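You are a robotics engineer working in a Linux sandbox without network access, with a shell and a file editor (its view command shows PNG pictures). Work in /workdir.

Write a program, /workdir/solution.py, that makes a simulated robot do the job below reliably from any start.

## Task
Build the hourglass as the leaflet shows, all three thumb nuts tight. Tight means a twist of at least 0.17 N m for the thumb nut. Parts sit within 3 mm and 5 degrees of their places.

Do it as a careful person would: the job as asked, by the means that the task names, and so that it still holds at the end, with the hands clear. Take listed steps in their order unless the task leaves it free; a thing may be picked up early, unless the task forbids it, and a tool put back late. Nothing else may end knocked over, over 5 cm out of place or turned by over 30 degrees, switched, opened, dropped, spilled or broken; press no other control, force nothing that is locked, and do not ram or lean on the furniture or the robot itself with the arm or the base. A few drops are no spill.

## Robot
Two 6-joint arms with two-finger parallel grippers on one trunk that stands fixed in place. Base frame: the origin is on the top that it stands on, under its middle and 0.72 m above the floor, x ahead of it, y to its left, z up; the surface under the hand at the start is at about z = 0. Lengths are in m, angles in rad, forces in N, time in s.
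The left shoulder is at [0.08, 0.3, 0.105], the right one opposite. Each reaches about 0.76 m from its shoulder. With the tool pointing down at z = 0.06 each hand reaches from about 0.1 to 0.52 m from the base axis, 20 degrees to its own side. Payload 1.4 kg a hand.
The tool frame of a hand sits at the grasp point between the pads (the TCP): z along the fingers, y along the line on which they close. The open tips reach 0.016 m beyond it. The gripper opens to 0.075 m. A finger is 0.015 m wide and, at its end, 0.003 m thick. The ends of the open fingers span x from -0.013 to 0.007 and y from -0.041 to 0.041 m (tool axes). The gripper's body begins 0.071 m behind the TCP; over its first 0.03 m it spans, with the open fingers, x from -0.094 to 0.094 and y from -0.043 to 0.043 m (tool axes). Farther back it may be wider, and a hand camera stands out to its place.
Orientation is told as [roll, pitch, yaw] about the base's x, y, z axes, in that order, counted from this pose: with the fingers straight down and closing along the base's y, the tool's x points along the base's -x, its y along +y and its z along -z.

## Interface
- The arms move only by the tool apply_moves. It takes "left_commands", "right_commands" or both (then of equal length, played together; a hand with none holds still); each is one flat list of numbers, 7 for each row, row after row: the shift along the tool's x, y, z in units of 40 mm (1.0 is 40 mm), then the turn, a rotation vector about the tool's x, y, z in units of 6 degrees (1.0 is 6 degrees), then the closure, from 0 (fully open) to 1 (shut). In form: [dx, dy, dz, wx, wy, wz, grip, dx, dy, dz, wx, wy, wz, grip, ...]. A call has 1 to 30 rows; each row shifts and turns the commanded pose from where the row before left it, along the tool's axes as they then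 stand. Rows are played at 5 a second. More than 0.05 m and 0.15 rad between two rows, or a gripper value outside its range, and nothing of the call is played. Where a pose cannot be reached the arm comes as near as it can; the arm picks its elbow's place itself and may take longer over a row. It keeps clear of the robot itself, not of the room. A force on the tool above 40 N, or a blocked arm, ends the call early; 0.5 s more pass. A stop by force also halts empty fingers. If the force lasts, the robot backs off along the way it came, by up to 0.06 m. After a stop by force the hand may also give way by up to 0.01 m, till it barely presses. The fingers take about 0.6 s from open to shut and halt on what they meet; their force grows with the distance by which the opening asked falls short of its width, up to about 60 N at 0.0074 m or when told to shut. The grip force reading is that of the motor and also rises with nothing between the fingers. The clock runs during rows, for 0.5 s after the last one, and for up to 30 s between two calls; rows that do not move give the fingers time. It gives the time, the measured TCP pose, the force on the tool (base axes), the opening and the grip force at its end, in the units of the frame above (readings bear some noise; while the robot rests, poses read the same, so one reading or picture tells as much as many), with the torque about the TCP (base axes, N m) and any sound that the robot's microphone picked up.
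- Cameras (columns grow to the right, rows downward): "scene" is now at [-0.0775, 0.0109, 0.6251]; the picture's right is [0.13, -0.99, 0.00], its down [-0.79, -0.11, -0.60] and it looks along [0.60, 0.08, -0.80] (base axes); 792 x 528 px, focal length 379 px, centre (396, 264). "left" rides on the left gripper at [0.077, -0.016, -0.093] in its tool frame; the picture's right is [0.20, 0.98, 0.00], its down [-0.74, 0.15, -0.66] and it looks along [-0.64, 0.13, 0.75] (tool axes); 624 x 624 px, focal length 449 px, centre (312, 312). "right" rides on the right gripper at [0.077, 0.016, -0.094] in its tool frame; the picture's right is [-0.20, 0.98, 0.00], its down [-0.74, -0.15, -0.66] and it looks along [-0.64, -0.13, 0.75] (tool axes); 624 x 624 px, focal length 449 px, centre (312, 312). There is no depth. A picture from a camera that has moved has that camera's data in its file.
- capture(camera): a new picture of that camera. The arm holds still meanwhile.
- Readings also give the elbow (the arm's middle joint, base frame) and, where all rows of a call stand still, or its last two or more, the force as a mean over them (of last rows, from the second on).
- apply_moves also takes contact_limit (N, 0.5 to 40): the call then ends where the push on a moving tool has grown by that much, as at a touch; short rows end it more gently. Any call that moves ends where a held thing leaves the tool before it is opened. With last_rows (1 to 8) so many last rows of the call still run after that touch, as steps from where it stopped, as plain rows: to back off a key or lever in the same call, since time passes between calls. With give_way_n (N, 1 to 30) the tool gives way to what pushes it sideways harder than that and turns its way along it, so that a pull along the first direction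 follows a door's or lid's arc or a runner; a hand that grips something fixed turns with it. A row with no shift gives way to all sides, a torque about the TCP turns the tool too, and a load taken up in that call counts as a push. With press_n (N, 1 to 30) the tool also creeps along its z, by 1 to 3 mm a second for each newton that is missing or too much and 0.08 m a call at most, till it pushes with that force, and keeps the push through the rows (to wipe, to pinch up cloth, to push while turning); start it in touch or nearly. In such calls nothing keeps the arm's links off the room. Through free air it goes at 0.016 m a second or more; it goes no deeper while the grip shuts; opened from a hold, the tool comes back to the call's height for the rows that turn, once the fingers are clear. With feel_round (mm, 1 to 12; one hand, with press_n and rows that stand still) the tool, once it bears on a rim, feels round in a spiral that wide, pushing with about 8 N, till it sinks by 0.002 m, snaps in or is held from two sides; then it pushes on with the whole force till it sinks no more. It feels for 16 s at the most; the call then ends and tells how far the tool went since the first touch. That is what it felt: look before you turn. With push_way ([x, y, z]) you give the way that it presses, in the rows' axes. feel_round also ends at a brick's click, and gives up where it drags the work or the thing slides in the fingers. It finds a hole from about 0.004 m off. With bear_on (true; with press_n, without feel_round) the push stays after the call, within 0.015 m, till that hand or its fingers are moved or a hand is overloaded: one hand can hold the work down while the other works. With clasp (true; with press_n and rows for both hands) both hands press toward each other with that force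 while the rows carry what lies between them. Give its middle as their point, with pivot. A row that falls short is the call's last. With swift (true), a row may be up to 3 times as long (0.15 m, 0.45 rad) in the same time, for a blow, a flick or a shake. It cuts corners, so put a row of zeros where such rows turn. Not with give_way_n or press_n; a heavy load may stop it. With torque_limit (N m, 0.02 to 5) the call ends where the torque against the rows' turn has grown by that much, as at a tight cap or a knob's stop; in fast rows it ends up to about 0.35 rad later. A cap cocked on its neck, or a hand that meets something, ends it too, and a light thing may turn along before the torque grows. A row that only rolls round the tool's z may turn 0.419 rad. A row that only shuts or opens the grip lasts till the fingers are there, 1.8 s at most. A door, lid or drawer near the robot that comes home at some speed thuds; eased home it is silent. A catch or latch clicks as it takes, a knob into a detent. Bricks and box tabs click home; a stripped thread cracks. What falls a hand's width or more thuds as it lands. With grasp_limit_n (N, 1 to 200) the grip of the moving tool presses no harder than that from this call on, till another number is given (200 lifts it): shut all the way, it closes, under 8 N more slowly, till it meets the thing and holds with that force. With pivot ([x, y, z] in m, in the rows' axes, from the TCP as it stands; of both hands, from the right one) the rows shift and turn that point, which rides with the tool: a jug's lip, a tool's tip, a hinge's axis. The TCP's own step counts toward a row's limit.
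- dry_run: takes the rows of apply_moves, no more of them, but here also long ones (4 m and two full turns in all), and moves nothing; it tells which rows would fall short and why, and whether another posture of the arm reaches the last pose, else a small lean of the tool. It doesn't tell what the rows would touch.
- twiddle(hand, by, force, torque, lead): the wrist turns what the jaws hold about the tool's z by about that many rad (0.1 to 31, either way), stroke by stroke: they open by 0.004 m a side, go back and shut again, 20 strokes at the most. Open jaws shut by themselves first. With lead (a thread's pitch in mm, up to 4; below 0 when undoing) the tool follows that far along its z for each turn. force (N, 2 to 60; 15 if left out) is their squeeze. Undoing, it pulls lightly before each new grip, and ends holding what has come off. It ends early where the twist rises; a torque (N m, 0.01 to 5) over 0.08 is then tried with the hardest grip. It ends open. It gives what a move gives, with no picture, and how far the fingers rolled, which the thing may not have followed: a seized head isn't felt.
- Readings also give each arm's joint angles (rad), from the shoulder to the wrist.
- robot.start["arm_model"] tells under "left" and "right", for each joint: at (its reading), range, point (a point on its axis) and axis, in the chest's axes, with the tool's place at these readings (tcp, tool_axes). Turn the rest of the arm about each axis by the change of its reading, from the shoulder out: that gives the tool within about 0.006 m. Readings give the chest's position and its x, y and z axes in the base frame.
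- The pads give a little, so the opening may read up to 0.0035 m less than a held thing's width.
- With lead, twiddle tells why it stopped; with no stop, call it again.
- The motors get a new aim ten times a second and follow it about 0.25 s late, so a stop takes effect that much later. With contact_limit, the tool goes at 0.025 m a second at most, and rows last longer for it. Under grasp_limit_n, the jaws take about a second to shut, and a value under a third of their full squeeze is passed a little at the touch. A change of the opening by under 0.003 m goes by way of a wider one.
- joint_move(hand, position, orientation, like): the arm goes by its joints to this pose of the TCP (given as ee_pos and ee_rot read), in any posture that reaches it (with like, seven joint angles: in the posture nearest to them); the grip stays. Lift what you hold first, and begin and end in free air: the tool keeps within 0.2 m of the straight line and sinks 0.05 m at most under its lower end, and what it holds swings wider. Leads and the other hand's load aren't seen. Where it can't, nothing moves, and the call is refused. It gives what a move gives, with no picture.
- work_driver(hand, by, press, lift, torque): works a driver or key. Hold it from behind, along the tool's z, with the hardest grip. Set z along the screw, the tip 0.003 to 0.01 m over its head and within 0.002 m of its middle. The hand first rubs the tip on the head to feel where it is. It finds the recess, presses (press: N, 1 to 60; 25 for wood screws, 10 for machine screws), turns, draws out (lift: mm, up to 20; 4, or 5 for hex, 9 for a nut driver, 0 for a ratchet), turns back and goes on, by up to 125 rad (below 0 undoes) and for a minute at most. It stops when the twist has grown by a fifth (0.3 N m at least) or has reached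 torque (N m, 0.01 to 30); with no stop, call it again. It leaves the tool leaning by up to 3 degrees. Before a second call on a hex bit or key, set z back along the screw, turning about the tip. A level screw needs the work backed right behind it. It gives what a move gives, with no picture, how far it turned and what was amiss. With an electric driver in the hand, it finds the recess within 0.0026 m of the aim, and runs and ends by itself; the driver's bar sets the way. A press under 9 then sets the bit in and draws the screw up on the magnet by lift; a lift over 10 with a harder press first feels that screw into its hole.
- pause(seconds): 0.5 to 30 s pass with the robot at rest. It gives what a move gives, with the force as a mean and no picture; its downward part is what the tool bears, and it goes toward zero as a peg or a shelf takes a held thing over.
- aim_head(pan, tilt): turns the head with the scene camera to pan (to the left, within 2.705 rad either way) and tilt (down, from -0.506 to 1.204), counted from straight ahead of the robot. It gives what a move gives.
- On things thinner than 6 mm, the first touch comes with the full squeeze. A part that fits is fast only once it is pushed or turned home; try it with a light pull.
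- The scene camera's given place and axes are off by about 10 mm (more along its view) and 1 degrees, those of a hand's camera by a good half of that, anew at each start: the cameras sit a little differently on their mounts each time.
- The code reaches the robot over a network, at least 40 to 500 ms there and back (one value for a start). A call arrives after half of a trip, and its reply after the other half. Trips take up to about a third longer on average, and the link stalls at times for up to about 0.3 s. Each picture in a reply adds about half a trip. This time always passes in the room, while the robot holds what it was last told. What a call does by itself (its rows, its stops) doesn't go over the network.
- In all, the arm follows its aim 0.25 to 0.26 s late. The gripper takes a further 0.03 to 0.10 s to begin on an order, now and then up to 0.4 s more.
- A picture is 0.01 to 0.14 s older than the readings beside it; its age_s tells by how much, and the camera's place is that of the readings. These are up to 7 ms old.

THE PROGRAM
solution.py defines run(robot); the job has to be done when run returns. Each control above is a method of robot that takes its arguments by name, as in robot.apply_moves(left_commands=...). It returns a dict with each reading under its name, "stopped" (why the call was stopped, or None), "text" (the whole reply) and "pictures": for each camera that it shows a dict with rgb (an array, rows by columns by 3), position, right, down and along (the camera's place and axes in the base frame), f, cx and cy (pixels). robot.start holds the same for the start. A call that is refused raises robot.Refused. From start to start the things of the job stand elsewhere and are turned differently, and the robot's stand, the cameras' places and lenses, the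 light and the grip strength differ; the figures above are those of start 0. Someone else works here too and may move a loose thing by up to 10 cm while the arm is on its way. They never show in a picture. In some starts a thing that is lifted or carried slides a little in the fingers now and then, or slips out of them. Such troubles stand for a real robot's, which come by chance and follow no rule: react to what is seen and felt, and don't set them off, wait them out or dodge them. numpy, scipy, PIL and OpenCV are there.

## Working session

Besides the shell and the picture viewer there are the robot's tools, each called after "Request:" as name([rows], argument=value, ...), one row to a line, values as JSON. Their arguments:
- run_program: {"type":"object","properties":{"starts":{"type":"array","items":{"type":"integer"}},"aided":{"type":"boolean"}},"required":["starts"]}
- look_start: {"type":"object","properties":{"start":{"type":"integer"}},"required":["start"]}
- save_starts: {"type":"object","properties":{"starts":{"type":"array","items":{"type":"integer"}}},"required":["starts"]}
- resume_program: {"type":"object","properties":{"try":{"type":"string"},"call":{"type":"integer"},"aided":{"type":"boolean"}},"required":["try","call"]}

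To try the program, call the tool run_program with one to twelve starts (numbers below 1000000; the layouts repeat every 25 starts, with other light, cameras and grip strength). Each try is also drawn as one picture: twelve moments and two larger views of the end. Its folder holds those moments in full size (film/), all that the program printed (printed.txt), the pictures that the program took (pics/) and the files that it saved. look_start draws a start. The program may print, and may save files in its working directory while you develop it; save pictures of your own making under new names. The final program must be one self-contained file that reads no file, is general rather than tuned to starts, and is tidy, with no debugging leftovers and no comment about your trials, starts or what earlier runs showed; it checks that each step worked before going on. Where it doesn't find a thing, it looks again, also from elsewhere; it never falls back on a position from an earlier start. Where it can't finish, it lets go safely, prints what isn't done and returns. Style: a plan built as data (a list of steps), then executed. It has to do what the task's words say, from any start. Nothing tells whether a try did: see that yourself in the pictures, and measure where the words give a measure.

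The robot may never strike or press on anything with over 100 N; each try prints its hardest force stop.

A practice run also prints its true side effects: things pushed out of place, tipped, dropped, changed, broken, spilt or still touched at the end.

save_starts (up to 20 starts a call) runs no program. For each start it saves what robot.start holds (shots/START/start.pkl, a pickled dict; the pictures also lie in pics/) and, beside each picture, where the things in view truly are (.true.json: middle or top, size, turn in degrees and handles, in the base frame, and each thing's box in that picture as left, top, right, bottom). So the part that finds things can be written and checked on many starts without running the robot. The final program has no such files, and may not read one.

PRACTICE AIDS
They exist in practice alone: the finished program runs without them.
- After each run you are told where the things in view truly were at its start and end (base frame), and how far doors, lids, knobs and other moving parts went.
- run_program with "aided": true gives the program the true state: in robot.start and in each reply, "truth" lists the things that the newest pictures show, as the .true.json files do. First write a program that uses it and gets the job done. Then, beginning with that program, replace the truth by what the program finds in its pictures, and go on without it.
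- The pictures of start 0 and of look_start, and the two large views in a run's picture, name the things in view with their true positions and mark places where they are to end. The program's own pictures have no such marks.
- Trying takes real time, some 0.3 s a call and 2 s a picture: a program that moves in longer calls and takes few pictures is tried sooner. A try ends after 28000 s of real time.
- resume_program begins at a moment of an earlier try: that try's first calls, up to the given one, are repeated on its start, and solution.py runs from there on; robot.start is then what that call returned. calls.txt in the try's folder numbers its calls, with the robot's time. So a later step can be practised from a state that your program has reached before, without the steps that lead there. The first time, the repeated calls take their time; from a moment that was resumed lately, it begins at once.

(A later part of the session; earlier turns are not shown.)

```bash
cd /workdir; cat src/70_world.py
```

```text
# ------------------------------------------------------------------- world

INVENTORY = [FOOT, TOP, LEAFLET, BOARD, PLANT, BULB] + 3 * [COLUMN, COLLAR, NUT] + 2 * [CORK]
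SCENERY = (LEAFLET, BOARD, PLANT)
WALL_BEHIND_LEAFLET = 0.21


def model_doubt(shape):
    """How far the best fit of a shape's model may lie from the truth."""
    return doubt(4, 4, 1.5, 1.5) if shape in SCENERY else doubt(0.15, 0.3, 0.2, 0.1)


@dataclass
class Rest:
    """A way in which a shape can rest on the table, and how exactly it does."""
    pose: np.ndarray
    sigmas: np.ndarray


def upright_rests(shape):
    if shape in (BULB, COLUMN):
        return [Rest(shift(z=BOARD_HEIGHT * (shape is COLUMN)), doubt(0, 5, 0.2))]
    period, count = {FOOT: (120, 20), TOP: (120, 15), LEAFLET: (180, 40),
                     BOARD: (180, 18)}.get(shape, (0, 1))
    return [Rest(turn(Z, i * period * DEG / count), doubt(0, 0.1, 0.05, period / count))
            for i in range(count)]


def fallen_rests(shape):
    """Lying on its side; the bulb may also lean, and a nut may lie on its dome."""
    if shape not in (BULB, COLUMN, COLLAR, NUT):
        return []
    pivot = 0.03 if shape is BULB else shape.height / 2
    yaws = np.arange(0, 360 if shape in (BULB, NUT) else 180, 12 if shape.height > 0.1 else 20)
    tilts = {BULB: [(90, 2), (50, 12)]}.get(shape, [(90, 2)])
    rests = [Rest(shift(z=shape.radius) @ turn(Z, yaw * DEG) @ turn(Y, tilt * DEG) @ shift(z=-pivot),
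                  doubt(0, 2 + spread / 4, spread, 8))
             for yaw in yaws for tilt, spread in tilts]
    if shape is NUT:
        rests.append(Rest(shift(z=shape.height) @ POINT_DOWN, doubt(0, 1, 10)))
    return rests


class World:
    """The robot, the things about it, and what its cameras tell of them."""

    def __init__(self, robot):
        self.robot = robot
        self.estimate = Estimate()
        self.base, self.head = Anchor(self.estimate), Anchor(self.estimate)
        self.arms = {side: Arm(self.estimate, side, robot.start) for side in ("left", "right")}
        self.cameras = {side: arm.camera for side, arm in self.arms.items()}
        self.cameras["scene"] = Frame(self.head, np.eye(4), doubt(7, 14, 0.7, 0.7))
        self.things = [Thing(self.base, shape) for shape in INVENTORY]
        self.foot, self.top, self.leaflet, self.board, self.plant, self.bulb = self.things[:6]
        self.table_tones = {}
        self.pictures = 0
        self.eye = self.picture = None

    def all_of(self, shape):
        return [thing for thing in self.things if thing.shape is shape]

    def found(self):
        return [thing for thing in self.things if thing.found]

    def loose(self, shape):
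        return [thing for thing in self.all_of(shape) if thing.found and not thing.fitted]

    def assembly(self):
        return [self.foot] + [thing for thing in self.things if thing.fitted]

    def sees(self, thing):
        return thing.seen_at == self.pictures

    def padding(self, thing):
        """Room to leave about a thing for what is not known of it."""
        return 8 * MM if thing.shape in SCENERY else 0.0 if thing.seen_near else 4 * MM

    def wall(self):
        """The plane of the wall behind the leaflet, as a normal and an offset."""
        if not self.leaflet.found:
            return np.array([0, 0, 0, 1.0])
        front = self.leaflet.pose
        return np.r_[front[:3, 1], WALL_BEHIND_LEAFLET - front[:3, 1] @ front[:3, 3]]

    def look(self, eye, things=None):
        """Takes a picture and refines these things, or all that it shows."""
        self.take_in(eye, self.robot.capture(camera=eye)["pictures"][eye], things)

    def take_in(self, eye, shot, things=None):
        told = camera_pose(shot["position"], [shot["right"], shot["down"], shot["along"]])
        self.eye, self.picture = eye, Picture(shot)
        self.pictures += 1
        if eye == "scene":
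            self.head.pose = told
        else:
            self.arms[eye].note(told @ inverse(self.arms[eye].mount))
            self.find_fingertips(self.arms[eye])
        self.learn_table_tone()
        for thing in things or self.found():
            self.observe(thing)

    def find_fingertips(self, arm):
        """Learns from the open fingers in the picture how the camera sits on the hand."""
        if arm.knows_tips or arm.gap < FULL_GAP - MM:
            return
        sighting = Matcher(self.picture, OPEN_FINGERS).fit(arm.tips.pose_in(self.camera),
                                                           arm.tips.covariance_in(self.camera))
        if sighting.support > 0.75:
            arm.tips.measure(self.camera, *sighting.softened(doubt(0.1, 0.2, 1.5, 1.5)))
            arm.knows_tips = True

    @property
    def camera(self):
        return self.cameras[self.eye]

    def learn_table_tone(self):
        spots = np.array(list(itertools.product(np.arange(0.1, 0.55, 0.02),
                                                np.arange(-0.55, 0.55, 0.02), [0])))
        spots = carry(inverse(self.camera.pose), spots)
        spots = spots[self.matcher(None).visible(spots)]
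        tones = self.table_tones.setdefault(self.eye, [])
        if len(spots) > 60:
            x, y = self.picture.project(spots).astype(int).T
            tone = self.picture.tone[y, x]
            tone = tone[(tone[:, 2] > 4.2) & (tone[:, 0] > -0.3)]
            if len(tone) > 30:
                tones.append(np.median(tone[tone[:, 0] <= np.median(tone[:, 0]) + 0.02], axis=0))
        self.picture.table_tone = np.median(tones or [[-0.1, -0.03, 4.8]], axis=0)

    def matcher(self, shape, but=None):
        """A matcher for the last picture that knows what stands in the way."""
        screens = [(solid, thing.pose, 0.3 * MM) for thing in self.found() if thing is not but
                   for solid in thing.shape.solids]
        for side, arm in self.arms.items():
            own = side == self.eye
            screens += [(solid, arm.frames[link] @ local, 0.5 * MM if own else 10 * MM)
                        for name, link, local, solid in arm.body(arm.gap)
                        if not own or name in ("tip", "finger", "palm")]
        camera = self.camera.pose
        intos = [inverse(pose) @ camera for _, pose, _ in screens]
        return Matcher(self.picture, shape,
                       [(solid, into, (solid.centre - into[:3, 3]) @ into[:3, :3], margin)
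                        for (solid, _, margin), into in zip(screens, intos)])

    def observe(self, thing):
        """Fits the thing to the last picture; gives whether it was there, or None if hidden."""
        pose = thing.pose_in(self.camera)
        ends = carry(pose, np.outer([0, 0.5, 1], [0, 0, thing.shape.height]))
        if not self.picture.shows(ends, -100).any():
            return None
        covariance = thing.covariance_in(self.camera) + np.diag(model_doubt(thing.shape) ** 2)
        stir = twist_axes(thing.parent.pose_in(self.camera)) @ thing.leeway()
        matcher = self.matcher(thing.shape, thing)
        for scale in (1, 5):
            sighting = matcher.fit(pose, covariance + scale ** 2 * stir @ stir.T)
            if sighting.convincing(thing.shape, strictly=scale > 1):
                if sighting.surprise(pose, covariance) > 40:
                    thing.loosen(3 * scale * thing.leeway())
                self.accept(thing, sighting)
                return True
            if sighting.shown < 0.6:
                return None
        thing.misses += 1
        return False

    def forget(self, thing):
        thing.put(self.base, None, np.zeros(6))
        thing.misses, thing.fitted = 0, False

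    def accept(self, thing, sighting):
        thing.measure(self.camera, *sighting.softened(model_doubt(thing.shape)))
        thing.misses, thing.seen_at = 0, self.pictures
        thing.sightings += 1
        thing.seen_near |= self.eye != "scene"

    def in_reach(self, spots):
        """Which places of the table could hold a part."""
        near = np.min([norm(spots[:, :2] - arm.base[:2]) for arm in self.arms.values()], 0)
        inside = (near < 0.85) & (spots[:, 0] > -0.12)
        if self.leaflet.found:
            front = self.leaflet.pose
            inside &= (spots[:, :2] - front[:2, 3]) @ front[:2, 1] > -WALL_BEHIND_LEAFLET - 0.03
        return inside

    def is_taken(self, shape, pose):
        """Whether something else is known to be where this would be."""
        middle = (pose @ shift(z=min(shape.height / 2, 0.03)))[:3, 3]
        robot = [(arm.base, 0.075) for arm in self.arms.values()] + [(np.zeros(3), 0.06)]
        if any(norm(middle[:2] - centre[:2]) < radius for centre, radius in robot):
            return True
        for thing in self.found():
            local = carry(inverse(thing.pose), middle[None])[0]
            if thing.shape is BOARD:
                if shape in (CORK, TOP, FOOT) and (abs(local[:2]) < [0.09, 0.07]).all():
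                    return True
            elif shape not in SCENERY:
                balls = thing.shape.balls
                room = 0.5 * min(shape.radius, 0.06)
                if (norm(balls[:, :3] - local) < balls[:, 3] + room).any():
                    return True
        return False

    def discover(self, shape, fallen=False, around=None):
        """Searches the last picture for things of this shape that are not found yet."""
        wanted = [thing for thing in self.all_of(shape) if not thing.found]
        rests = fallen_rests(shape) if fallen else upright_rests(shape)
        if not wanted or not rests:
            return
        camera = self.camera.pose
        table = inverse(camera)
        size = 3 * TILE if shape is LEAFLET else TILE
        tiles = np.array(list(itertools.product(np.arange(-0.08, 0.9, size),
                                                np.arange(-0.96, 1.0, size), [0])))
        useful = self.in_reach(tiles) & self.picture.shows(carry(table, tiles), -40)
        if around is not None:
            useful &= norm(tiles[:, :2] - around[:2]) < 0.16
        sightings = []
        for pose, rest in self.candidates(shape, rests, table, tiles[useful, :2], size):
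            sigmas = twist_axes(table) * (rest.sigmas + doubt(5, 3, 0.7))
            sighting = self.matcher(shape).fit(pose, sigmas @ sigmas.T)
            if sighting.convincing(shape, strictly=True):
                sightings.append((self.merit(shape, sighting), sighting, rest))
        for merit, sighting, rest in sorted(sightings, key=lambda entry: -entry[0]):
            pose = self.camera.pose @ sighting.pose
            if wanted and merit > 0 and not self.is_taken(shape, pose):
                yaw = heading(pose[:3, 2]) - heading(rest.pose[:3, 2]) if fallen else 0.0
                level = turn(Z, yaw) @ rest.pose
                if rest.sigmas[5] and not fallen:
                    level = turn(Z, heading(pose[:3, 0]))
                level[:2, 3] = pose[:2, 3]
                thing = wanted.pop(0)
                thing.put(self.base, level, rest.sigmas * [1, 1, 1, 1, 1, 3] + doubt(50))
                thing.seen_near, thing.sightings = False, 0
                self.accept(thing, sighting)

    def candidates(self, shape, rests, table, tiles, size):
        """A few promising (pose, rest) for the shape, well apart from each other."""
        matcher = Matcher(self.picture, shape)
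        if shape in (FOOT, TOP):
            discs = Matcher(self.picture, DISC).scan(table, upright_rests(DISC), tiles, size, 2)
            tiles = [(inverse(table) @ pose)[:2, 3] for _, pose, _ in discs[:6]]
            scored = matcher.scan(table, rests, tiles, 0.012, 2)
        else:
            level = 8 if shape is LEAFLET else 4 if len(rests) > 1 else 2
            scored = matcher.scan(table, rests, tiles, size, level)
        screened, chosen = self.matcher(shape), []
        for score, pose, rest in scored[:150]:
            ends = carry(pose, np.outer([0.2, 0.8], [0, 0, shape.height]))
            if (score > 0.2 and len(chosen) < 10
                    and all(norm(ends - other).max() > 0.012 for _, _, other in chosen)
                    and screened.visible(ends).any()
                    and not self.is_taken(shape, inverse(table) @ pose)):
                chosen.append((pose, rest, ends))
        return [(pose, rest) for pose, rest, _ in chosen]

    @staticmethod
    def merit(shape, sighting):
        """Above 0 for a sighting that is good enough to believe with no other evidence."""
        return sighting.support + 0.5 * sighting.tint - (0.6 if shape is BULB else 0.7)
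```

```bash
cd /workdir; cat src/80_room.py src/82_motion.py
```

```text
# -------------------------------------------------------------------- room

AMPLE = 50 * MM
PADDING = {"link": 6 * MM, "palm": 0.0, "camera": 5 * MM, "finger": 0.0, "tip": 0.0}
HEAD_POLE = np.array([[0, 0, 0.02, 0.055], [-0.04, 0, 0.62, 0.08]]
                     + [[-0.03, 0, z, 0.045] for z in np.arange(0.08, 0.58, 0.04)])
OWN_BALLS = [(0, np.array([[0, 0, 0.03, 0.055], [0.015, 0, 0.095, 0.055]])),
             (1, np.array([[0, 0, z, 0.04] for z in np.arange(0.04, 0.2, 0.03)]))]


def balls_of(shape, pose, padding=0.0):
    return np.c_[carry(pose, shape.balls[:, :3]), shape.balls[:, 3] + padding]


def gap_to_balls(body, poses, balls):
    """For each pose of a solid or a load, how far it is from the nearest ball."""
    gaps = np.full(len(poses), AMPLE)
    centres = carry(poses, body.centre[None])[:, 0]
    reach = body.radius + AMPLE + balls[:, 3]
    near = ((balls[:, :3] + reach[:, None] > centres.min(0))
            & (balls[:, :3] - reach[:, None] < centres.max(0))).all(1)
    balls, reach = balls[near], reach[near]
    squares = (dot(centres, centres)[:, None] - 2 * centres @ balls[:, :3].T
               + dot(balls[:, :3], balls[:, :3]))
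    i, j = np.nonzero(squares < reach ** 2)
    local = np.einsum("ki,kij->kj", balls[j, :3] - poses[i, :3, 3], poses[i, :3, :3])
    np.minimum.at(gaps, i, body.distance(local) - balls[j, 3])
    return gaps


class Room:
    """The room about one arm.

    The load is a (thing, pose in the tool) that the hand carries. The fingers may
    come up to the touched things; the fingertips and the load to the grazed ones.
    """

    def __init__(self, world, arm, gap, load=None, touched=(), grazed=()):
        self.arm, self.wall = arm, world.wall()
        self.landing = bool(touched or grazed)
        self.parts = arm.body(gap)
        if load is not None:
            self.parts += [("load", TOOL, load[1], solid) for solid in load[0].shape.solids]
        fixed = [HEAD_POLE] + [other.balls() for other in world.arms.values() if other is not arm]
        things = {thing: balls_of(thing.shape, thing.pose, world.padding(thing))
                  for thing in world.found() if load is None or thing is not load[0]}
        spared = {"finger": touched, "tip": [*touched, *grazed], "load": grazed}
        self.balls = {name: np.vstack(fixed + [balls for thing, balls in things.items()
                                               if thing not in spared.get(name, ())])
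                      for name in [*PADDING, "load"]}

    def clearance(self, joints):
        """For each posture, the least distance to anything; below 0 where it collides."""
        frames = link_frames(self.arm.base, joints.reshape(-1, 6))
        least = np.full(len(frames), AMPLE)
        for name, link, local, solid in self.parts:
            poses = frames[:, link] @ local
            corners = carry(poses, solid.corners)
            gaps = [gap_to_balls(solid, poses, self.balls[name]),
                    (corners @ self.wall[:3] + self.wall[3]).min(1)]
            if link > 1:
                grazing = self.landing and name in ("tip", "load")
                gaps.append(corners[..., 2].min(1) + 12 * MM * grazing)
            if link == TOOL:
                gaps += [gap_to_balls(solid, inverse(frames[:, own]) @ poses, balls)
                         for own, balls in OWN_BALLS]
            least = np.minimum(least, np.min(gaps, 0) - PADDING.get(name, 0.0))
        return least.reshape(joints.shape[:-1])

    def route(self, start, goal):
        """Postures from the start to the goal, by way of raised postures where that is safer."""
        floor = min(5 * MM, self.clearance(np.array([start, goal])).min() - 1.5 * MM)
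        costs = {}

        def cost(corners):
            total = 0.0
            for a, b in zip(corners, corners[1:]):
                key = (a.tobytes(), b.tobytes())
                if key not in costs:
                    postures = between(a, b, 12 * MM)
                    clear = self.clearance(postures)
                    risk = 1 + 40 * np.exp(-np.maximum(clear, 0) / (10 * MM))
                    costs[key] = np.inf if clear.min() < floor else risk.mean() * sweep(a, b)
                total += costs[key]
                if total >= best_cost:
                    break
            return total

        def raised(joints, angle):
            return np.clip(joints - [0, angle, 0, 0, 0, 0], LOWEST + 0.05, HIGHEST - 0.05)

        lifts = sorted(itertools.product((0, 0.2, 0.45, 0.8), repeat=2), key=sum)
        best, best_cost = None, np.inf
        dice = np.random.default_rng(0)
        for i, lift in zip(range(200), itertools.cycle(lifts)):
            vias = [raised(start, lift[0]), raised(goal, lift[1])]
            if i >= len(lifts):
                if best is not None and (i > 60 or best_cost < 0.3 + 4 * sweep(start, goal)):
                    break
                vias.insert(1, raised(sum(vias) / 2 + 0.35 * dice.standard_normal(6), 0.2))
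            corners = [start, *vias, goal]
            total = cost(corners)
            if total < best_cost:
                best, best_cost = corners, total
        if best is None:
            raise Trouble("there is no free way for the arm")
        return np.vstack([between(a, b, 12 * MM) for a, b in zip(best, best[1:]) if (a != b).any()]
                         or [goal])


LEVERS = np.array([0.42, 0.42, 0.4, 0.25, 0.2, 0.13])


def sweep(start, goal):
    """About how far the hand moves between two postures."""
    return norm((goal - start) * LEVERS)


def between(start, goal, step):
    count = int(sweep(start, goal) / step) + 1
    return np.linspace(start, goal, count + 1)[1:]
# ------------------------------------------------------------------ motion

FRICTION = np.array([0.006, 0.013, 0.014, 0.017, 0.013, 0.012])   # as a lag, rad
STIFFNESS = np.array([80, 80, 80, 10, 10, 10])
LEAST_STEP = 0.0015
JOINT_SETS = np.array(list(itertools.product((False, True), repeat=6))[1:])
FAST, GENTLE, SLOW = 42 * MM, 22 * MM, 7 * MM   # for each row


class Mover:
    """Drives one arm. Its joints are soft and stick, so each is aimed beyond its goal."""

    def __init__(self, world, arm):
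        self.world, self.robot, self.arm = world, world.robot, arm
        self.aims = arm.motors.copy()
        self.ways = np.zeros(6, int)                            # how each joint last moved
        self.lags = np.array([0 * FRICTION, FRICTION, -FRICTION])   # indexed by way
        self.closure = 1 - min(arm.gap / FULL_GAP, 1)
        self.reading = None

    def room(self):
        held = self.arm.held
        return Room(self.world, self.arm, self.arm.gap, held and (held, held.local))

    def play(self, aims, **options):
        """Sends the motors' aims, one for each row."""
        rows = []
        for aim in aims:
            whole = twist_to(self.arm.tool_at(aim), self.arm.tool_at(self.aims))
            count = int(max(norm(whole[:3]) / 0.045, norm(whole[3:]) / 0.135)) + 1
            tools = self.arm.tool_at(np.linspace(self.aims, aim, count + 1))
            for step in inverse(tools[:-1]) @ tools[1:]:
                rows.append([*step[:3, 3] / (40 * MM), *rotation_vector(step) / (6 * DEG),
                             self.closure])
            self.aims = np.array(aim)
        for chunk in np.array_split(rows, (len(rows) + 29) // 30):
            commands = {self.arm.side + "_commands": chunk.ravel().tolist()}
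            self.reading = self.robot.apply_moves(**commands, **options)
            self.arm.read(self.reading)
            if self.reading["stopped"]:
                self.restart()
                raise Trouble(f"the {self.arm.side} arm was stopped: {self.reading['stopped']}")

    def restart(self):
        """After a stop, makes the place where the hand is its aim."""
        side = self.arm.side
        self.aims, self.ways = self.arm.motors.copy(), np.zeros(6, int)
        try:
            self.arm.read(self.robot.joint_move(
                hand=side, position=list(self.reading[side + "_ee_pos"]),
                orientation=list(self.reading[side + "_ee_rot"]),
                like=list(self.reading[side + "_joint angles"])))
        except self.robot.Refused:
            pass

    def sag(self, joints):
        return self.arm.load_torques(joints) / STIFFNESS

    def lag(self):
        """How far each joint is aimed beyond where it is, apart from the load's weight."""
        return self.aims + self.sag(self.arm.joints) - self.arm.motors

    def follow(self, postures, pace=GENTLE, free=True):
        """Moves through true postures at a pace, or a pace for each posture."""
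        postures = np.vstack([self.arm.joints, postures])
        lengths = np.r_[0, np.cumsum(norm(np.diff(postures, axis=0) * LEVERS) + 1e-9)]
        paces = np.broadcast_to(pace, len(postures) - 1)
        aims, reached, moved, mark = [], postures[0], np.zeros(6, bool), 0.0
        before = self.arm.motors
        while mark < lengths[-1]:
            ahead = (lengths[1:] >= mark) & (lengths[:-1] <= mark + 50 * MM)
            mark += min(paces[ahead].min(), 10 * MM + mark, 3 * MM + 0.55 * (lengths[-1] - mark))
            joints = np.array([np.interp(mark, lengths, column) for column in postures.T])
            change = joints - reached
            going = (abs(change) > LEAST_STEP) | (moved & (change * self.ways > 0))
            self.ways = np.where(going, np.sign(change).astype(int), self.ways)
            reached, moved = np.where(going, joints, reached), moved | going
            aim = self.arm.motors_for(reached) + self.lags[self.ways, range(6)] - self.sag(reached)
            aims.append(np.clip(np.where(moved, aim, self.aims), LOWEST, HIGHEST))
        self.play(aims + aims[-1:])
        if free:
            self.learn_lags(before)

    def learn_lags(self, before):
        for joint, lag in enumerate(self.lag()):
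            way = self.ways[joint]
            if (self.arm.motors[joint] - before[joint]) * way > LEAST_STEP:
                usual = way * FRICTION[joint]
                lag = np.clip(lag, usual - 1.2 * FRICTION[joint], usual + 1.2 * FRICTION[joint])
                self.lags[way, joint] += 0.6 * (lag - self.lags[way, joint])

    def travel(self, goal):
        """Goes to a posture by a way that keeps clear of everything."""
        room = self.room()
        postures = room.route(self.arm.joints, goal)
        fastest = FAST if self.arm.held is None or self.arm.held.shape.mass < 0.1 else GENTLE
        self.follow(postures, np.clip(SLOW + 0.8 * room.clearance(postures), SLOW, fastest))

    def glide(self, tools, pace=GENTLE, free=True):
        """Moves the tool along straight lines through these poses."""
        poses = [self.arm.pose]
        for tool in np.reshape(tools, (-1, 4, 4)):
            whole = twist_to(tool, poses[-1])
            count = int(norm(whole[:3]) / (15 * MM) + norm(whole[3:]) / 0.1) + 1
            poses += list(nudge(poses[-1], np.linspace(0, 1, count + 1)[1:, None] * whole))
        postures, spare = self.arm.solve(np.array(poses[1:]))
        if spare.min() < -0.01:
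            raise Trouble("the hand can't go straight on from here")
        self.follow(postures, pace, free)

    def withdraw(self):
        """Draws the hand straight out of a tight spot."""
        back = -self.arm.pose[:3, 2]
        level = unit(back * [1, 1, 0])
        ways = unit(np.array([UP, back, UP + back, level + 0.2 * UP, level + UP]))
        lengths = np.arange(5, 200, 10) * MM
        tools = shift(*(ways[:, None] * lengths[:, None]).T).swapaxes(0, 1) @ self.arm.pose
        postures, spare = self.arm.solve(tools)
        clear = self.room().clearance(postures)
        costs = np.cumsum(np.where(spare > 0.02, np.exp(-clear / (4 * MM)) + 0.1, np.inf), 1)
        costs += 30 * np.exp(-clear / (10 * MM))
        way, end = np.unravel_index(costs.argmin(), costs.shape)
        if np.isfinite(costs[way, end]):
            self.follow(postures[way, :end + 1], GENTLE * 0.7)

    def rise(self, height=0.29):
        """Lifts the hand straight up; it must lean outward to get so high."""
        start, postures = self.arm.pose, []
        outward = turn(Z, self.arm.joints[0])
        leans = outward @ turn(Y, -np.arange(0, 1.2, 0.01)) @ inverse(outward)
        for z in np.linspace(start[2, 3], height, 12)[1:]:
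            tools = leans @ start
            tools[:, :3, 3] = *start[:2, 3], z
            joints, spare = self.arm.solve(tools)
            postures.append(joints[(spare > 0.04).argmax()])
        self.follow(np.array(postures))

    def settle(self, goal, point, scale):
        """Brings the tool to the goal by small steps of as few joints as will do.

        The scale maps an error, as a twist about the point, to one that is small
        enough below 1. Gives whether it became so.
        """
        scale = scale @ twist_about(point)
        stuck = np.zeros(6)
        for _ in range(7):
            error = scale @ twist_about(-self.arm.pose[:3, 3]) @ twist_to(goal, self.arm.pose)
            if norm(error) < 1:
                return True
            steps = self.best_steps(scale @ self.arm.twists, error)
            ways = np.sign(steps).astype(int)
            onward = ways == self.ways
            lags = np.where(onward, ways * np.maximum(ways * self.lag(), 0.6 * FRICTION),
                            0.8 * self.lags[ways, range(6)])
            aim = self.arm.motors + steps + lags + stuck * ways - self.sag(self.arm.joints)
            aim = np.clip(np.where(ways != 0, aim, self.aims), LOWEST, HIGHEST)
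            before, self.ways = self.arm.motors, np.where(ways != 0, ways, self.ways)
            self.play([aim, aim])
            self.learn_lags(before)
            stuck = 0.001 * ((ways != 0) & (abs(self.arm.motors - before) < 0.0002))
        return False

    def best_steps(self, effects, error):
        """Steps that undo the error, counting what each joint adds by stopping inexactly."""
        columns = effects * JOINT_SETS[:, None]
        rows = np.swapaxes(columns, 1, 2)
        steps = np.linalg.solve(rows @ columns + np.eye(6) / 0.05 ** 2, rows @ error[:, None])
        left = error - (columns @ steps)[..., 0]
        scatter = np.where(steps[..., 0] * self.ways > 0, 0.0008, 0.0016) * norm(rows)
        return steps[(dot(left, left) + dot(scatter, scatter)).argmin(), :, 0]

    def shut(self, force):
        self.closure = 1.0
        self.play([self.aims] * 2, grasp_limit_n=force)

    def open_to(self, gap):
        self.closure = 1 - min(gap / FULL_GAP, 1)
        self.play([self.aims])


def tolerance(across, up, tilt, spin):
    """A scale for Mover.settle, from mm and degrees."""
    return np.diag(1 / doubt(across, up, tilt, spin))
```

```bash
cd /workdir; cat src/85_grasp.py src/90_scout.py
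```

```text
# ------------------------------------------------------------------ grasps

SPINS = np.arange(0, 360, 10) * DEG
HOVER = 60 * MM
HAND_AXES = np.array([hand_axes(azimuth * DEG, tilt * DEG) @ turn(Z, roll * DEG)
                      for azimuth in range(0, 360, 15) for tilt in (12, 22, 32, 45, 60)
                      for roll in range(0, 360, 20)])
SHUT_FINGERS = np.array([[x, y * thickness, z] for y in (-1, 1) for back in (0, 1)
                         for z, least, thickness in np.linspace((16, -7, 3), (-12, -28, 7), 12)
                         for x in [least if back else 7]]) * MM


@dataclass
class Grip:
    """A way to hold a part: the tool's pose in the part's frame, and the jaws' settings."""
    tool: np.ndarray
    width: float
    opening: float
    force: float
    penalty: float


def pinches(width, opening, force, tilts, tip_heights, asides=(0,)):
    """Grips across an upright part, with the fingertips down to some heights (mm, degrees)."""
    grips = []
    for tilt, (rank, height), aside in itertools.product(tilts, enumerate(tip_heights), asides):
        tool = hand_axes(0, tilt * DEG)
        tool[:3, 3] = -tool[:3, :3] @ PAD + [0, aside * MM, 0]
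        tool[2, 3] += height * MM - carry(tool, FINGERTIPS[1].corners)[:, 2].min()
        grips.append(Grip(tool, width * MM, opening * MM, force,
                          0.3 * rank + abs(tilt - 27) / 60))
    return grips


GRIPS = {
    CORK: pinches(40, 58, 8, (-30, -22, -15, 0, 12, 20, 27, 34), (2.5,)),
    BULB: pinches(24, 46, 15, (20, 27, 35, 45, 60, 75, 90), (142,)),
    COLLAR: pinches(19.6, 40, 12, (-15, 0, 12, 20, 27, 34, 42, 55, 65), (13,)),
    COLUMN: pinches(16, 38, 8, (20, 27, 35, 45, 60, 75), (85, 100)),
    TOP: pinches(53, 72, 45, (12, 17, 22, 27, 33), (3,), (41.5, -41.5)),
    NUT: pinches(24, 44, 12, (0, 12, 17, 22, 27, 33, 45, 55), (1.5,)),
}


@dataclass
class Seat:
    """Where a part belongs on the foot, and the ways by which it can be brought there."""
    shape: Shape
    pose: np.ndarray
    ways: list              # each a list of shifts from the seat, ending with none
    entry: float            # the height above the seat at which it must be in line
    slides: bool = False    # whether it may slide down the last stretch by itself
    mate: Shape = None      # the loose part, fitted before, that it must be in line with


@dataclass
class Approach:
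    """Postures that lead the hand to a part or a seat."""
    cost: float
    postures: np.ndarray = None
    spin: float = 0.0
    way: np.ndarray = None


def stations(corners, step=20 * MM):
    """Points along a broken line."""
    corners = np.array(corners, float)
    return np.vstack([corners[0]] + [np.linspace(a, b, int(norm(b - a) / step) + 2)[1:]
                                     for a, b in zip(corners, corners[1:])])


def posture_costs(room, tools):
    """Postures for tool poses, and a cost that is infinite where they can't be taken."""
    joints, spare = room.arm.solve(tools)
    usable = spare > 0.035
    clear = np.zeros(spare.shape)
    if usable.any():
        clear[usable] = room.clearance(joints[usable])
    costs = 8 * np.exp(-np.maximum(clear, 0) / (5 * MM)) + 3 * np.exp(-abs(spare) / 0.1)
    return joints, np.where(usable & (clear > 0.5 * MM), costs, np.inf)


def pick_approaches(world, arm, part, grip):
    """For each spin about the part's axis, the way down to this grip."""
    room = Room(world, arm, grip.opening, touched=[part])
    spins = SPINS
    if lean(part.pose) > 25 * DEG:
        spins = heading(part.pose[2]) + np.r_[0, 20, -20, 180, 160, 200] * DEG
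    grasps = part.pose @ turn(Z, spins) @ grip.tool
    joints, costs = posture_costs(room, shift(z=np.linspace(HOVER, 0, 4)) @ grasps[:, None])
    costs = costs.max(1) + 6 * abs(grasps[:, 2, 1]) + grip.penalty
    return [Approach(*entry) for entry in zip(costs, joints, spins)]


def seat_approaches(world, arm, part, in_hand, gap, seat, spins=SPINS):
    """For each spin about the seat's axis, the best way to bring a held part there."""
    room = Room(world, arm, gap, (part, in_hand), grazed=world.assembly())
    best = [Approach(np.inf)] * len(spins)
    for rank, way in enumerate(seat.ways):
        way = stations(way, 12 * MM if seat.slides else 20 * MM)
        poses = shift(*way.T) @ (seat.pose @ turn(Z, spins))[:, None]
        joints, costs = posture_costs(room, world.foot.pose @ poses @ inverse(in_hand))
        costs = np.maximum.accumulate(costs, 1) + 0.2 * (rank > 0)
        may_stop = way[:, 2] < seat.entry - 15 * MM if seat.slides else norm(way) < 1e-9
        costs = np.where(may_stop, costs + way[:, 2] / (25 * MM), np.inf)
        for i, end in enumerate(costs.argmin(1)):
            if costs[i, end] < best[i].cost:
                best[i] = Approach(costs[i, end], joints[i, :end + 1], spins[i], way[:end + 1])
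    return best


def seat_spins(shape):
    return np.arange(3) * 120 * DEG if shape is TOP else SPINS


def choose_pick(world, parts, seat):
    """The (arm, part, grip, approach) that serves best for both taking and fitting."""
    best_cost, best = np.inf, None
    for arm, grip in itertools.product(world.arms.values(), GRIPS[seat.shape]):
        picks = [(part, pick) for part in parts if norm(part.middle - arm.base) < 0.8
                 for pick in pick_approaches(world, arm, part, grip) if pick.cost < best_cost]
        if not picks:
            continue
        landings = seat_approaches(world, arm, picks[0][0], inverse(grip.tool),
                                   grip.width + 8 * MM, seat)
        costs = np.array([landing.cost for landing in landings])
        for part, pick in picks:
            fitting = costs
            if seat.shape is TOP:
                fitting = costs[abs(wrap(SPINS - pick.spin, 120 * DEG)) < 5 * DEG]
            if pick.cost + fitting.min() < best_cost:
                best_cost, best = pick.cost + fitting.min(), (arm, part, grip, pick)
    return best


def pushes(world, arm, ring, start, goal):
    """The best way for the shut fingertips to push a ring over the foot.

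    Gives the cost, and the tool's pose when it touches the ring at the start.
    """
    way = unit((goal - start) * [1, 1, 0])
    tips = carry(HAND_AXES, SHUT_FINGERS)
    heights = tips[..., 2] - tips[..., 2].min(1, keepdims=True)
    ahead = tips @ way
    low = np.where(heights < 7.5 * MM, ahead, -1)
    weights = np.exp((low - low.max(1, keepdims=True)) / (0.7 * MM))[..., None]
    front = (weights * tips).sum(1) / weights.sum(1)
    tools = HAND_AXES.copy()
    tools[:, :3, 3] = start - CORK.radius * way - front
    tools[:, 2, 3] = FOOT_HEIGHT + 2 * MM - tips[..., 2].min(1)
    tools = tools[np.where(heights < 14 * MM, ahead, -1).max(1) < low.max(1) + MM]
    steps = np.outer([-8 * MM, norm((goal - start)[:2])], way)
    joints, costs = posture_costs(Room(world, arm, 0.0, touched=[ring], grazed=[world.foot]),
                                  shift(*steps.T) @ tools[:, None])
    costs = costs.max(1) + 3 * norm((joints[:, 0] - arm.joints) * LEVERS)
    return costs.min(), tools[costs.argmin()]


def stroke(world, arm, nut):
    """The grip and the spins, from first to last, that turn the nut farthest clockwise."""
    room = Room(world, arm, GRIPS[NUT][0].opening, touched=[nut], grazed=[world.top])
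    spins = heading(nut.middle - arm.base) + np.arange(90, -91, -5) * DEG
    best, most = None, 15 * DEG
    for grip in GRIPS[NUT]:
        tools = shift(*nut.pose[:3, 3]) @ turn(Z, spins) @ grip.tool
        free = posture_costs(room, shift(z=np.array([0, 5 * MM])) @ tools[:, None])[1].max(1) < 4.5
        runs = [list(run) for fits, run in itertools.groupby(range(len(spins)), free.item) if fits]
        for run in runs:
            reach = spins[run[0]] - spins[run[-1]] - 4 * grip.penalty ** 2
            if reach > most:
                best, most = (grip, spins[run]), reach
    return best


def from_above(shape, x, y, z, entry, slides=False, mate=None):
    """A seat that is reached straight down from over the rods."""
    way = [(0, 0, ROD_TOP + 14 * MM - z), (0, 0, 0)]
    return Seat(shape, shift(x, y, z), [way], entry, slides, mate)


def between_rods(shape, entry, mate=None):
    """A seat in the foot's recess, reached from above or through a gap between the rods."""
    seat = from_above(shape, 0, 0, RECESS_FLOOR, entry, mate=mate)
    low = entry + 14 * MM
    seat.ways += [[(*-2 * rod, low), (0, 0, low), (0, 0, 0)] for rod in RODS]
    return seat


def in_gap(rod):
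    """A place for a cork ring on the foot, in the gap opposite a rod."""
    way = [(*-1.2 * rod, 16 * MM), (0, 0, 16 * MM), (0, 0, 0)]
    return Seat(CORK, shift(*-0.85 * rod, FOOT_HEIGHT), [way], 0.0)


def on_rod(shape, rod, z):
    return from_above(shape, *RODS[rod], z, ROD_TOP - z, shape is not NUT)
# ---------------------------------------------------------------- scouting

SWEET_SPOT = unit(np.array([0.0, -0.28, 1.0]))   # of a hand's picture, clear of the fingers
SEARCH_ORDER = (FOOT, TOP, LEAFLET, COLUMN, BOARD, BULB, CORK, COLLAR, NUT)
PARKED = np.array([0.0, -0.15, 1.3, 1.45, 0.0, 0.0])


class Scout:
    """Brings the cameras to where they can see what is needed."""

    def __init__(self, world, movers):
        self.world, self.movers = world, movers
        self.parked, self.calibrated = set(), set()

    def survey(self):
        """Lifts the hands clear and finds the parts."""
        world = self.world
        world.take_in("scene", world.robot.start["pictures"]["scene"])
        self.comb(SEARCH_ORDER[:3])
        for mover in self.movers.values():
            mover.rise()
        self.sweep_head(SEARCH_ORDER[:6], (0.7, -0.7))
        for mover in self.movers.values():
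            self.park(mover)
        self.sweep_head(SEARCH_ORDER, (-0.55, 0.1, 0.7))
        if not world.foot.found:
            self.search(FOOT)
        mover = self.nearest(world.foot.middle)
        self.ready(mover)
        for thing in world.found():
            if thing.found and not thing.seen_near and thing.shape not in SCENERY:
                if norm(thing.middle - mover.arm.base) < 0.75:
                    self.view(mover, thing.middle, 0.3, thing)
                    self.comb(SEARCH_ORDER)

    def nearest(self, point):
        return min(self.movers.values(), key=lambda mover: norm(point - mover.arm.base))

    def ready(self, mover):
        """Clears the other arm away, and learns this one's errors if they are not known."""
        for other in self.movers.values():
            if other is not mover:
                self.park(other)
        self.parked.discard(mover)
        eyes = []
        while mover not in self.calibrated:
            mover.open_to(FULL_GAP)
            self.view(mover, self.world.foot.middle, 0.3, self.world.foot, eyes)
            self.comb(SEARCH_ORDER)
            if len(eyes) >= 3 and mover.arm.knows_tips and self.world.sees(self.world.foot):
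                self.calibrated.add(mover)
            elif len(eyes) > 7 or not self.world.foot.found:
                raise Trouble("the hand's camera doesn't make out the foot")

    def park(self, mover):
        """Folds an arm up and turns it aside."""
        if mover in self.parked:
            return
        postures = np.tile(PARKED, (14, 1))
        postures[:, 0] = mover.arm.sign * np.arange(14) * 0.11
        clear = mover.room().clearance(postures)
        mover.travel(postures[(clear + 10 * MM * abs(postures[:, 0])).argmax()])
        self.parked.add(mover)

    def sweep_head(self, shapes, pans, fallen=False):
        for pan in pans:
            self.world.robot.aim_head(pan=pan, tilt=0.9)
            self.world.look("scene")
            self.comb(shapes, fallen)

    def comb(self, shapes, fallen=False, around=None):
        """Forgets what is not where it was, and searches the last picture for these shapes."""
        world = self.world
        for thing in world.found():
            if thing.parent is world.base and thing.misses > min(thing.sightings - 1, 1):
                world.forget(thing)
        for shape in shapes:
            columns = [thing.middle for thing in world.loose(COLUMN)]
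            if shape is not BOARD:
                world.discover(shape, around=around)
            elif columns:
                world.discover(shape, around=np.median(columns, 0))
            if fallen or shape is BULB and world.pictures > 3:
                world.discover(shape, True, around)

    def view(self, mover, point, distance, thing=None, eyes=None):
        """Looks at a point with a hand's camera, from elsewhere than the eyes listed."""
        arm, eyes = mover.arm, [] if eyes is None else eyes
        cameras = np.tile(HAND_AXES @ arm.camera.local, (3, 1, 1))
        scales = np.repeat([1, 1.3, 1.7], len(HAND_AXES))
        rays = cameras[:, :3, :3] @ SWEET_SPOT
        cameras[:, :3, 3] = point - rays * distance * scales[:, None]
        postures, spare = arm.solve(cameras @ inverse(arm.camera.local))
        costs = (6 * scales + 2 * norm((postures - arm.joints) * LEVERS) + 8 * (rays[:, 2] + 0.75) ** 2
                 + np.where(spare > 0.08, 0, np.inf))
        for eye in eyes:
            costs += 5 * np.exp(-norm(rays - unit(point - eye)) / 0.5)
        best = costs.argsort()[:250]
        best = best[np.isfinite(costs[best])]
        if not len(best):
            raise Trouble("the hand can't look there")
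        clear = mover.room().clearance(postures[best])
        wanted = 20 * MM if mover in self.calibrated else 45 * MM
        costs = costs[best] + 1000 * np.maximum(wanted - clear, 0)
        for other in self.world.found():
            for solid in other.shape.solids if other is not thing else ():
                local = carry(inverse(other.pose), np.vstack([point, cameras[best, :3, 3]]))
                costs += 4 * solid.crosses(local[0], local[1:], 8 * MM)
        self.parked.discard(mover)
        mover.travel(postures[best[costs.argmin()]])
        self.world.look(arm.side)
        eyes.append(arm.camera.pose[:3, 3])

    def search(self, shape, around=None):
        """Looks until one more thing of this shape is found: by the head, then by the hands."""
        world = self.world
        wanted = len(world.loose(shape)) + 1
        for mover in self.movers.values():
            self.park(mover)
        for pan in ([] if around is None else [heading(around)]) + [0.7, 0.1, -0.55, 1.2]:
            self.sweep_head([shape], [pan], fallen=True)
            if len(world.loose(shape)) >= wanted:
                return
        spots = [np.array([x, y, 0.0]) for x in (0.15, 0.38, 0.6) for y in (-0.4, -0.15, 0.1, 0.35)]
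        if around is not None:
            spots = 2 * [around] + sorted(spots, key=lambda spot: norm(spot - around))
        eyes = []
        for spot in spots:
            if world.in_reach(spot[None])[0]:
                mover = self.nearest(spot)
                if world.foot.found:
                    self.ready(mover)
                self.view(mover, spot, 0.33, eyes=eyes)
                self.comb([shape], fallen=True)
                if len(world.loose(shape)) >= wanted:
                    return
        raise Trouble(f"a {shape.name} is nowhere to be seen")
```

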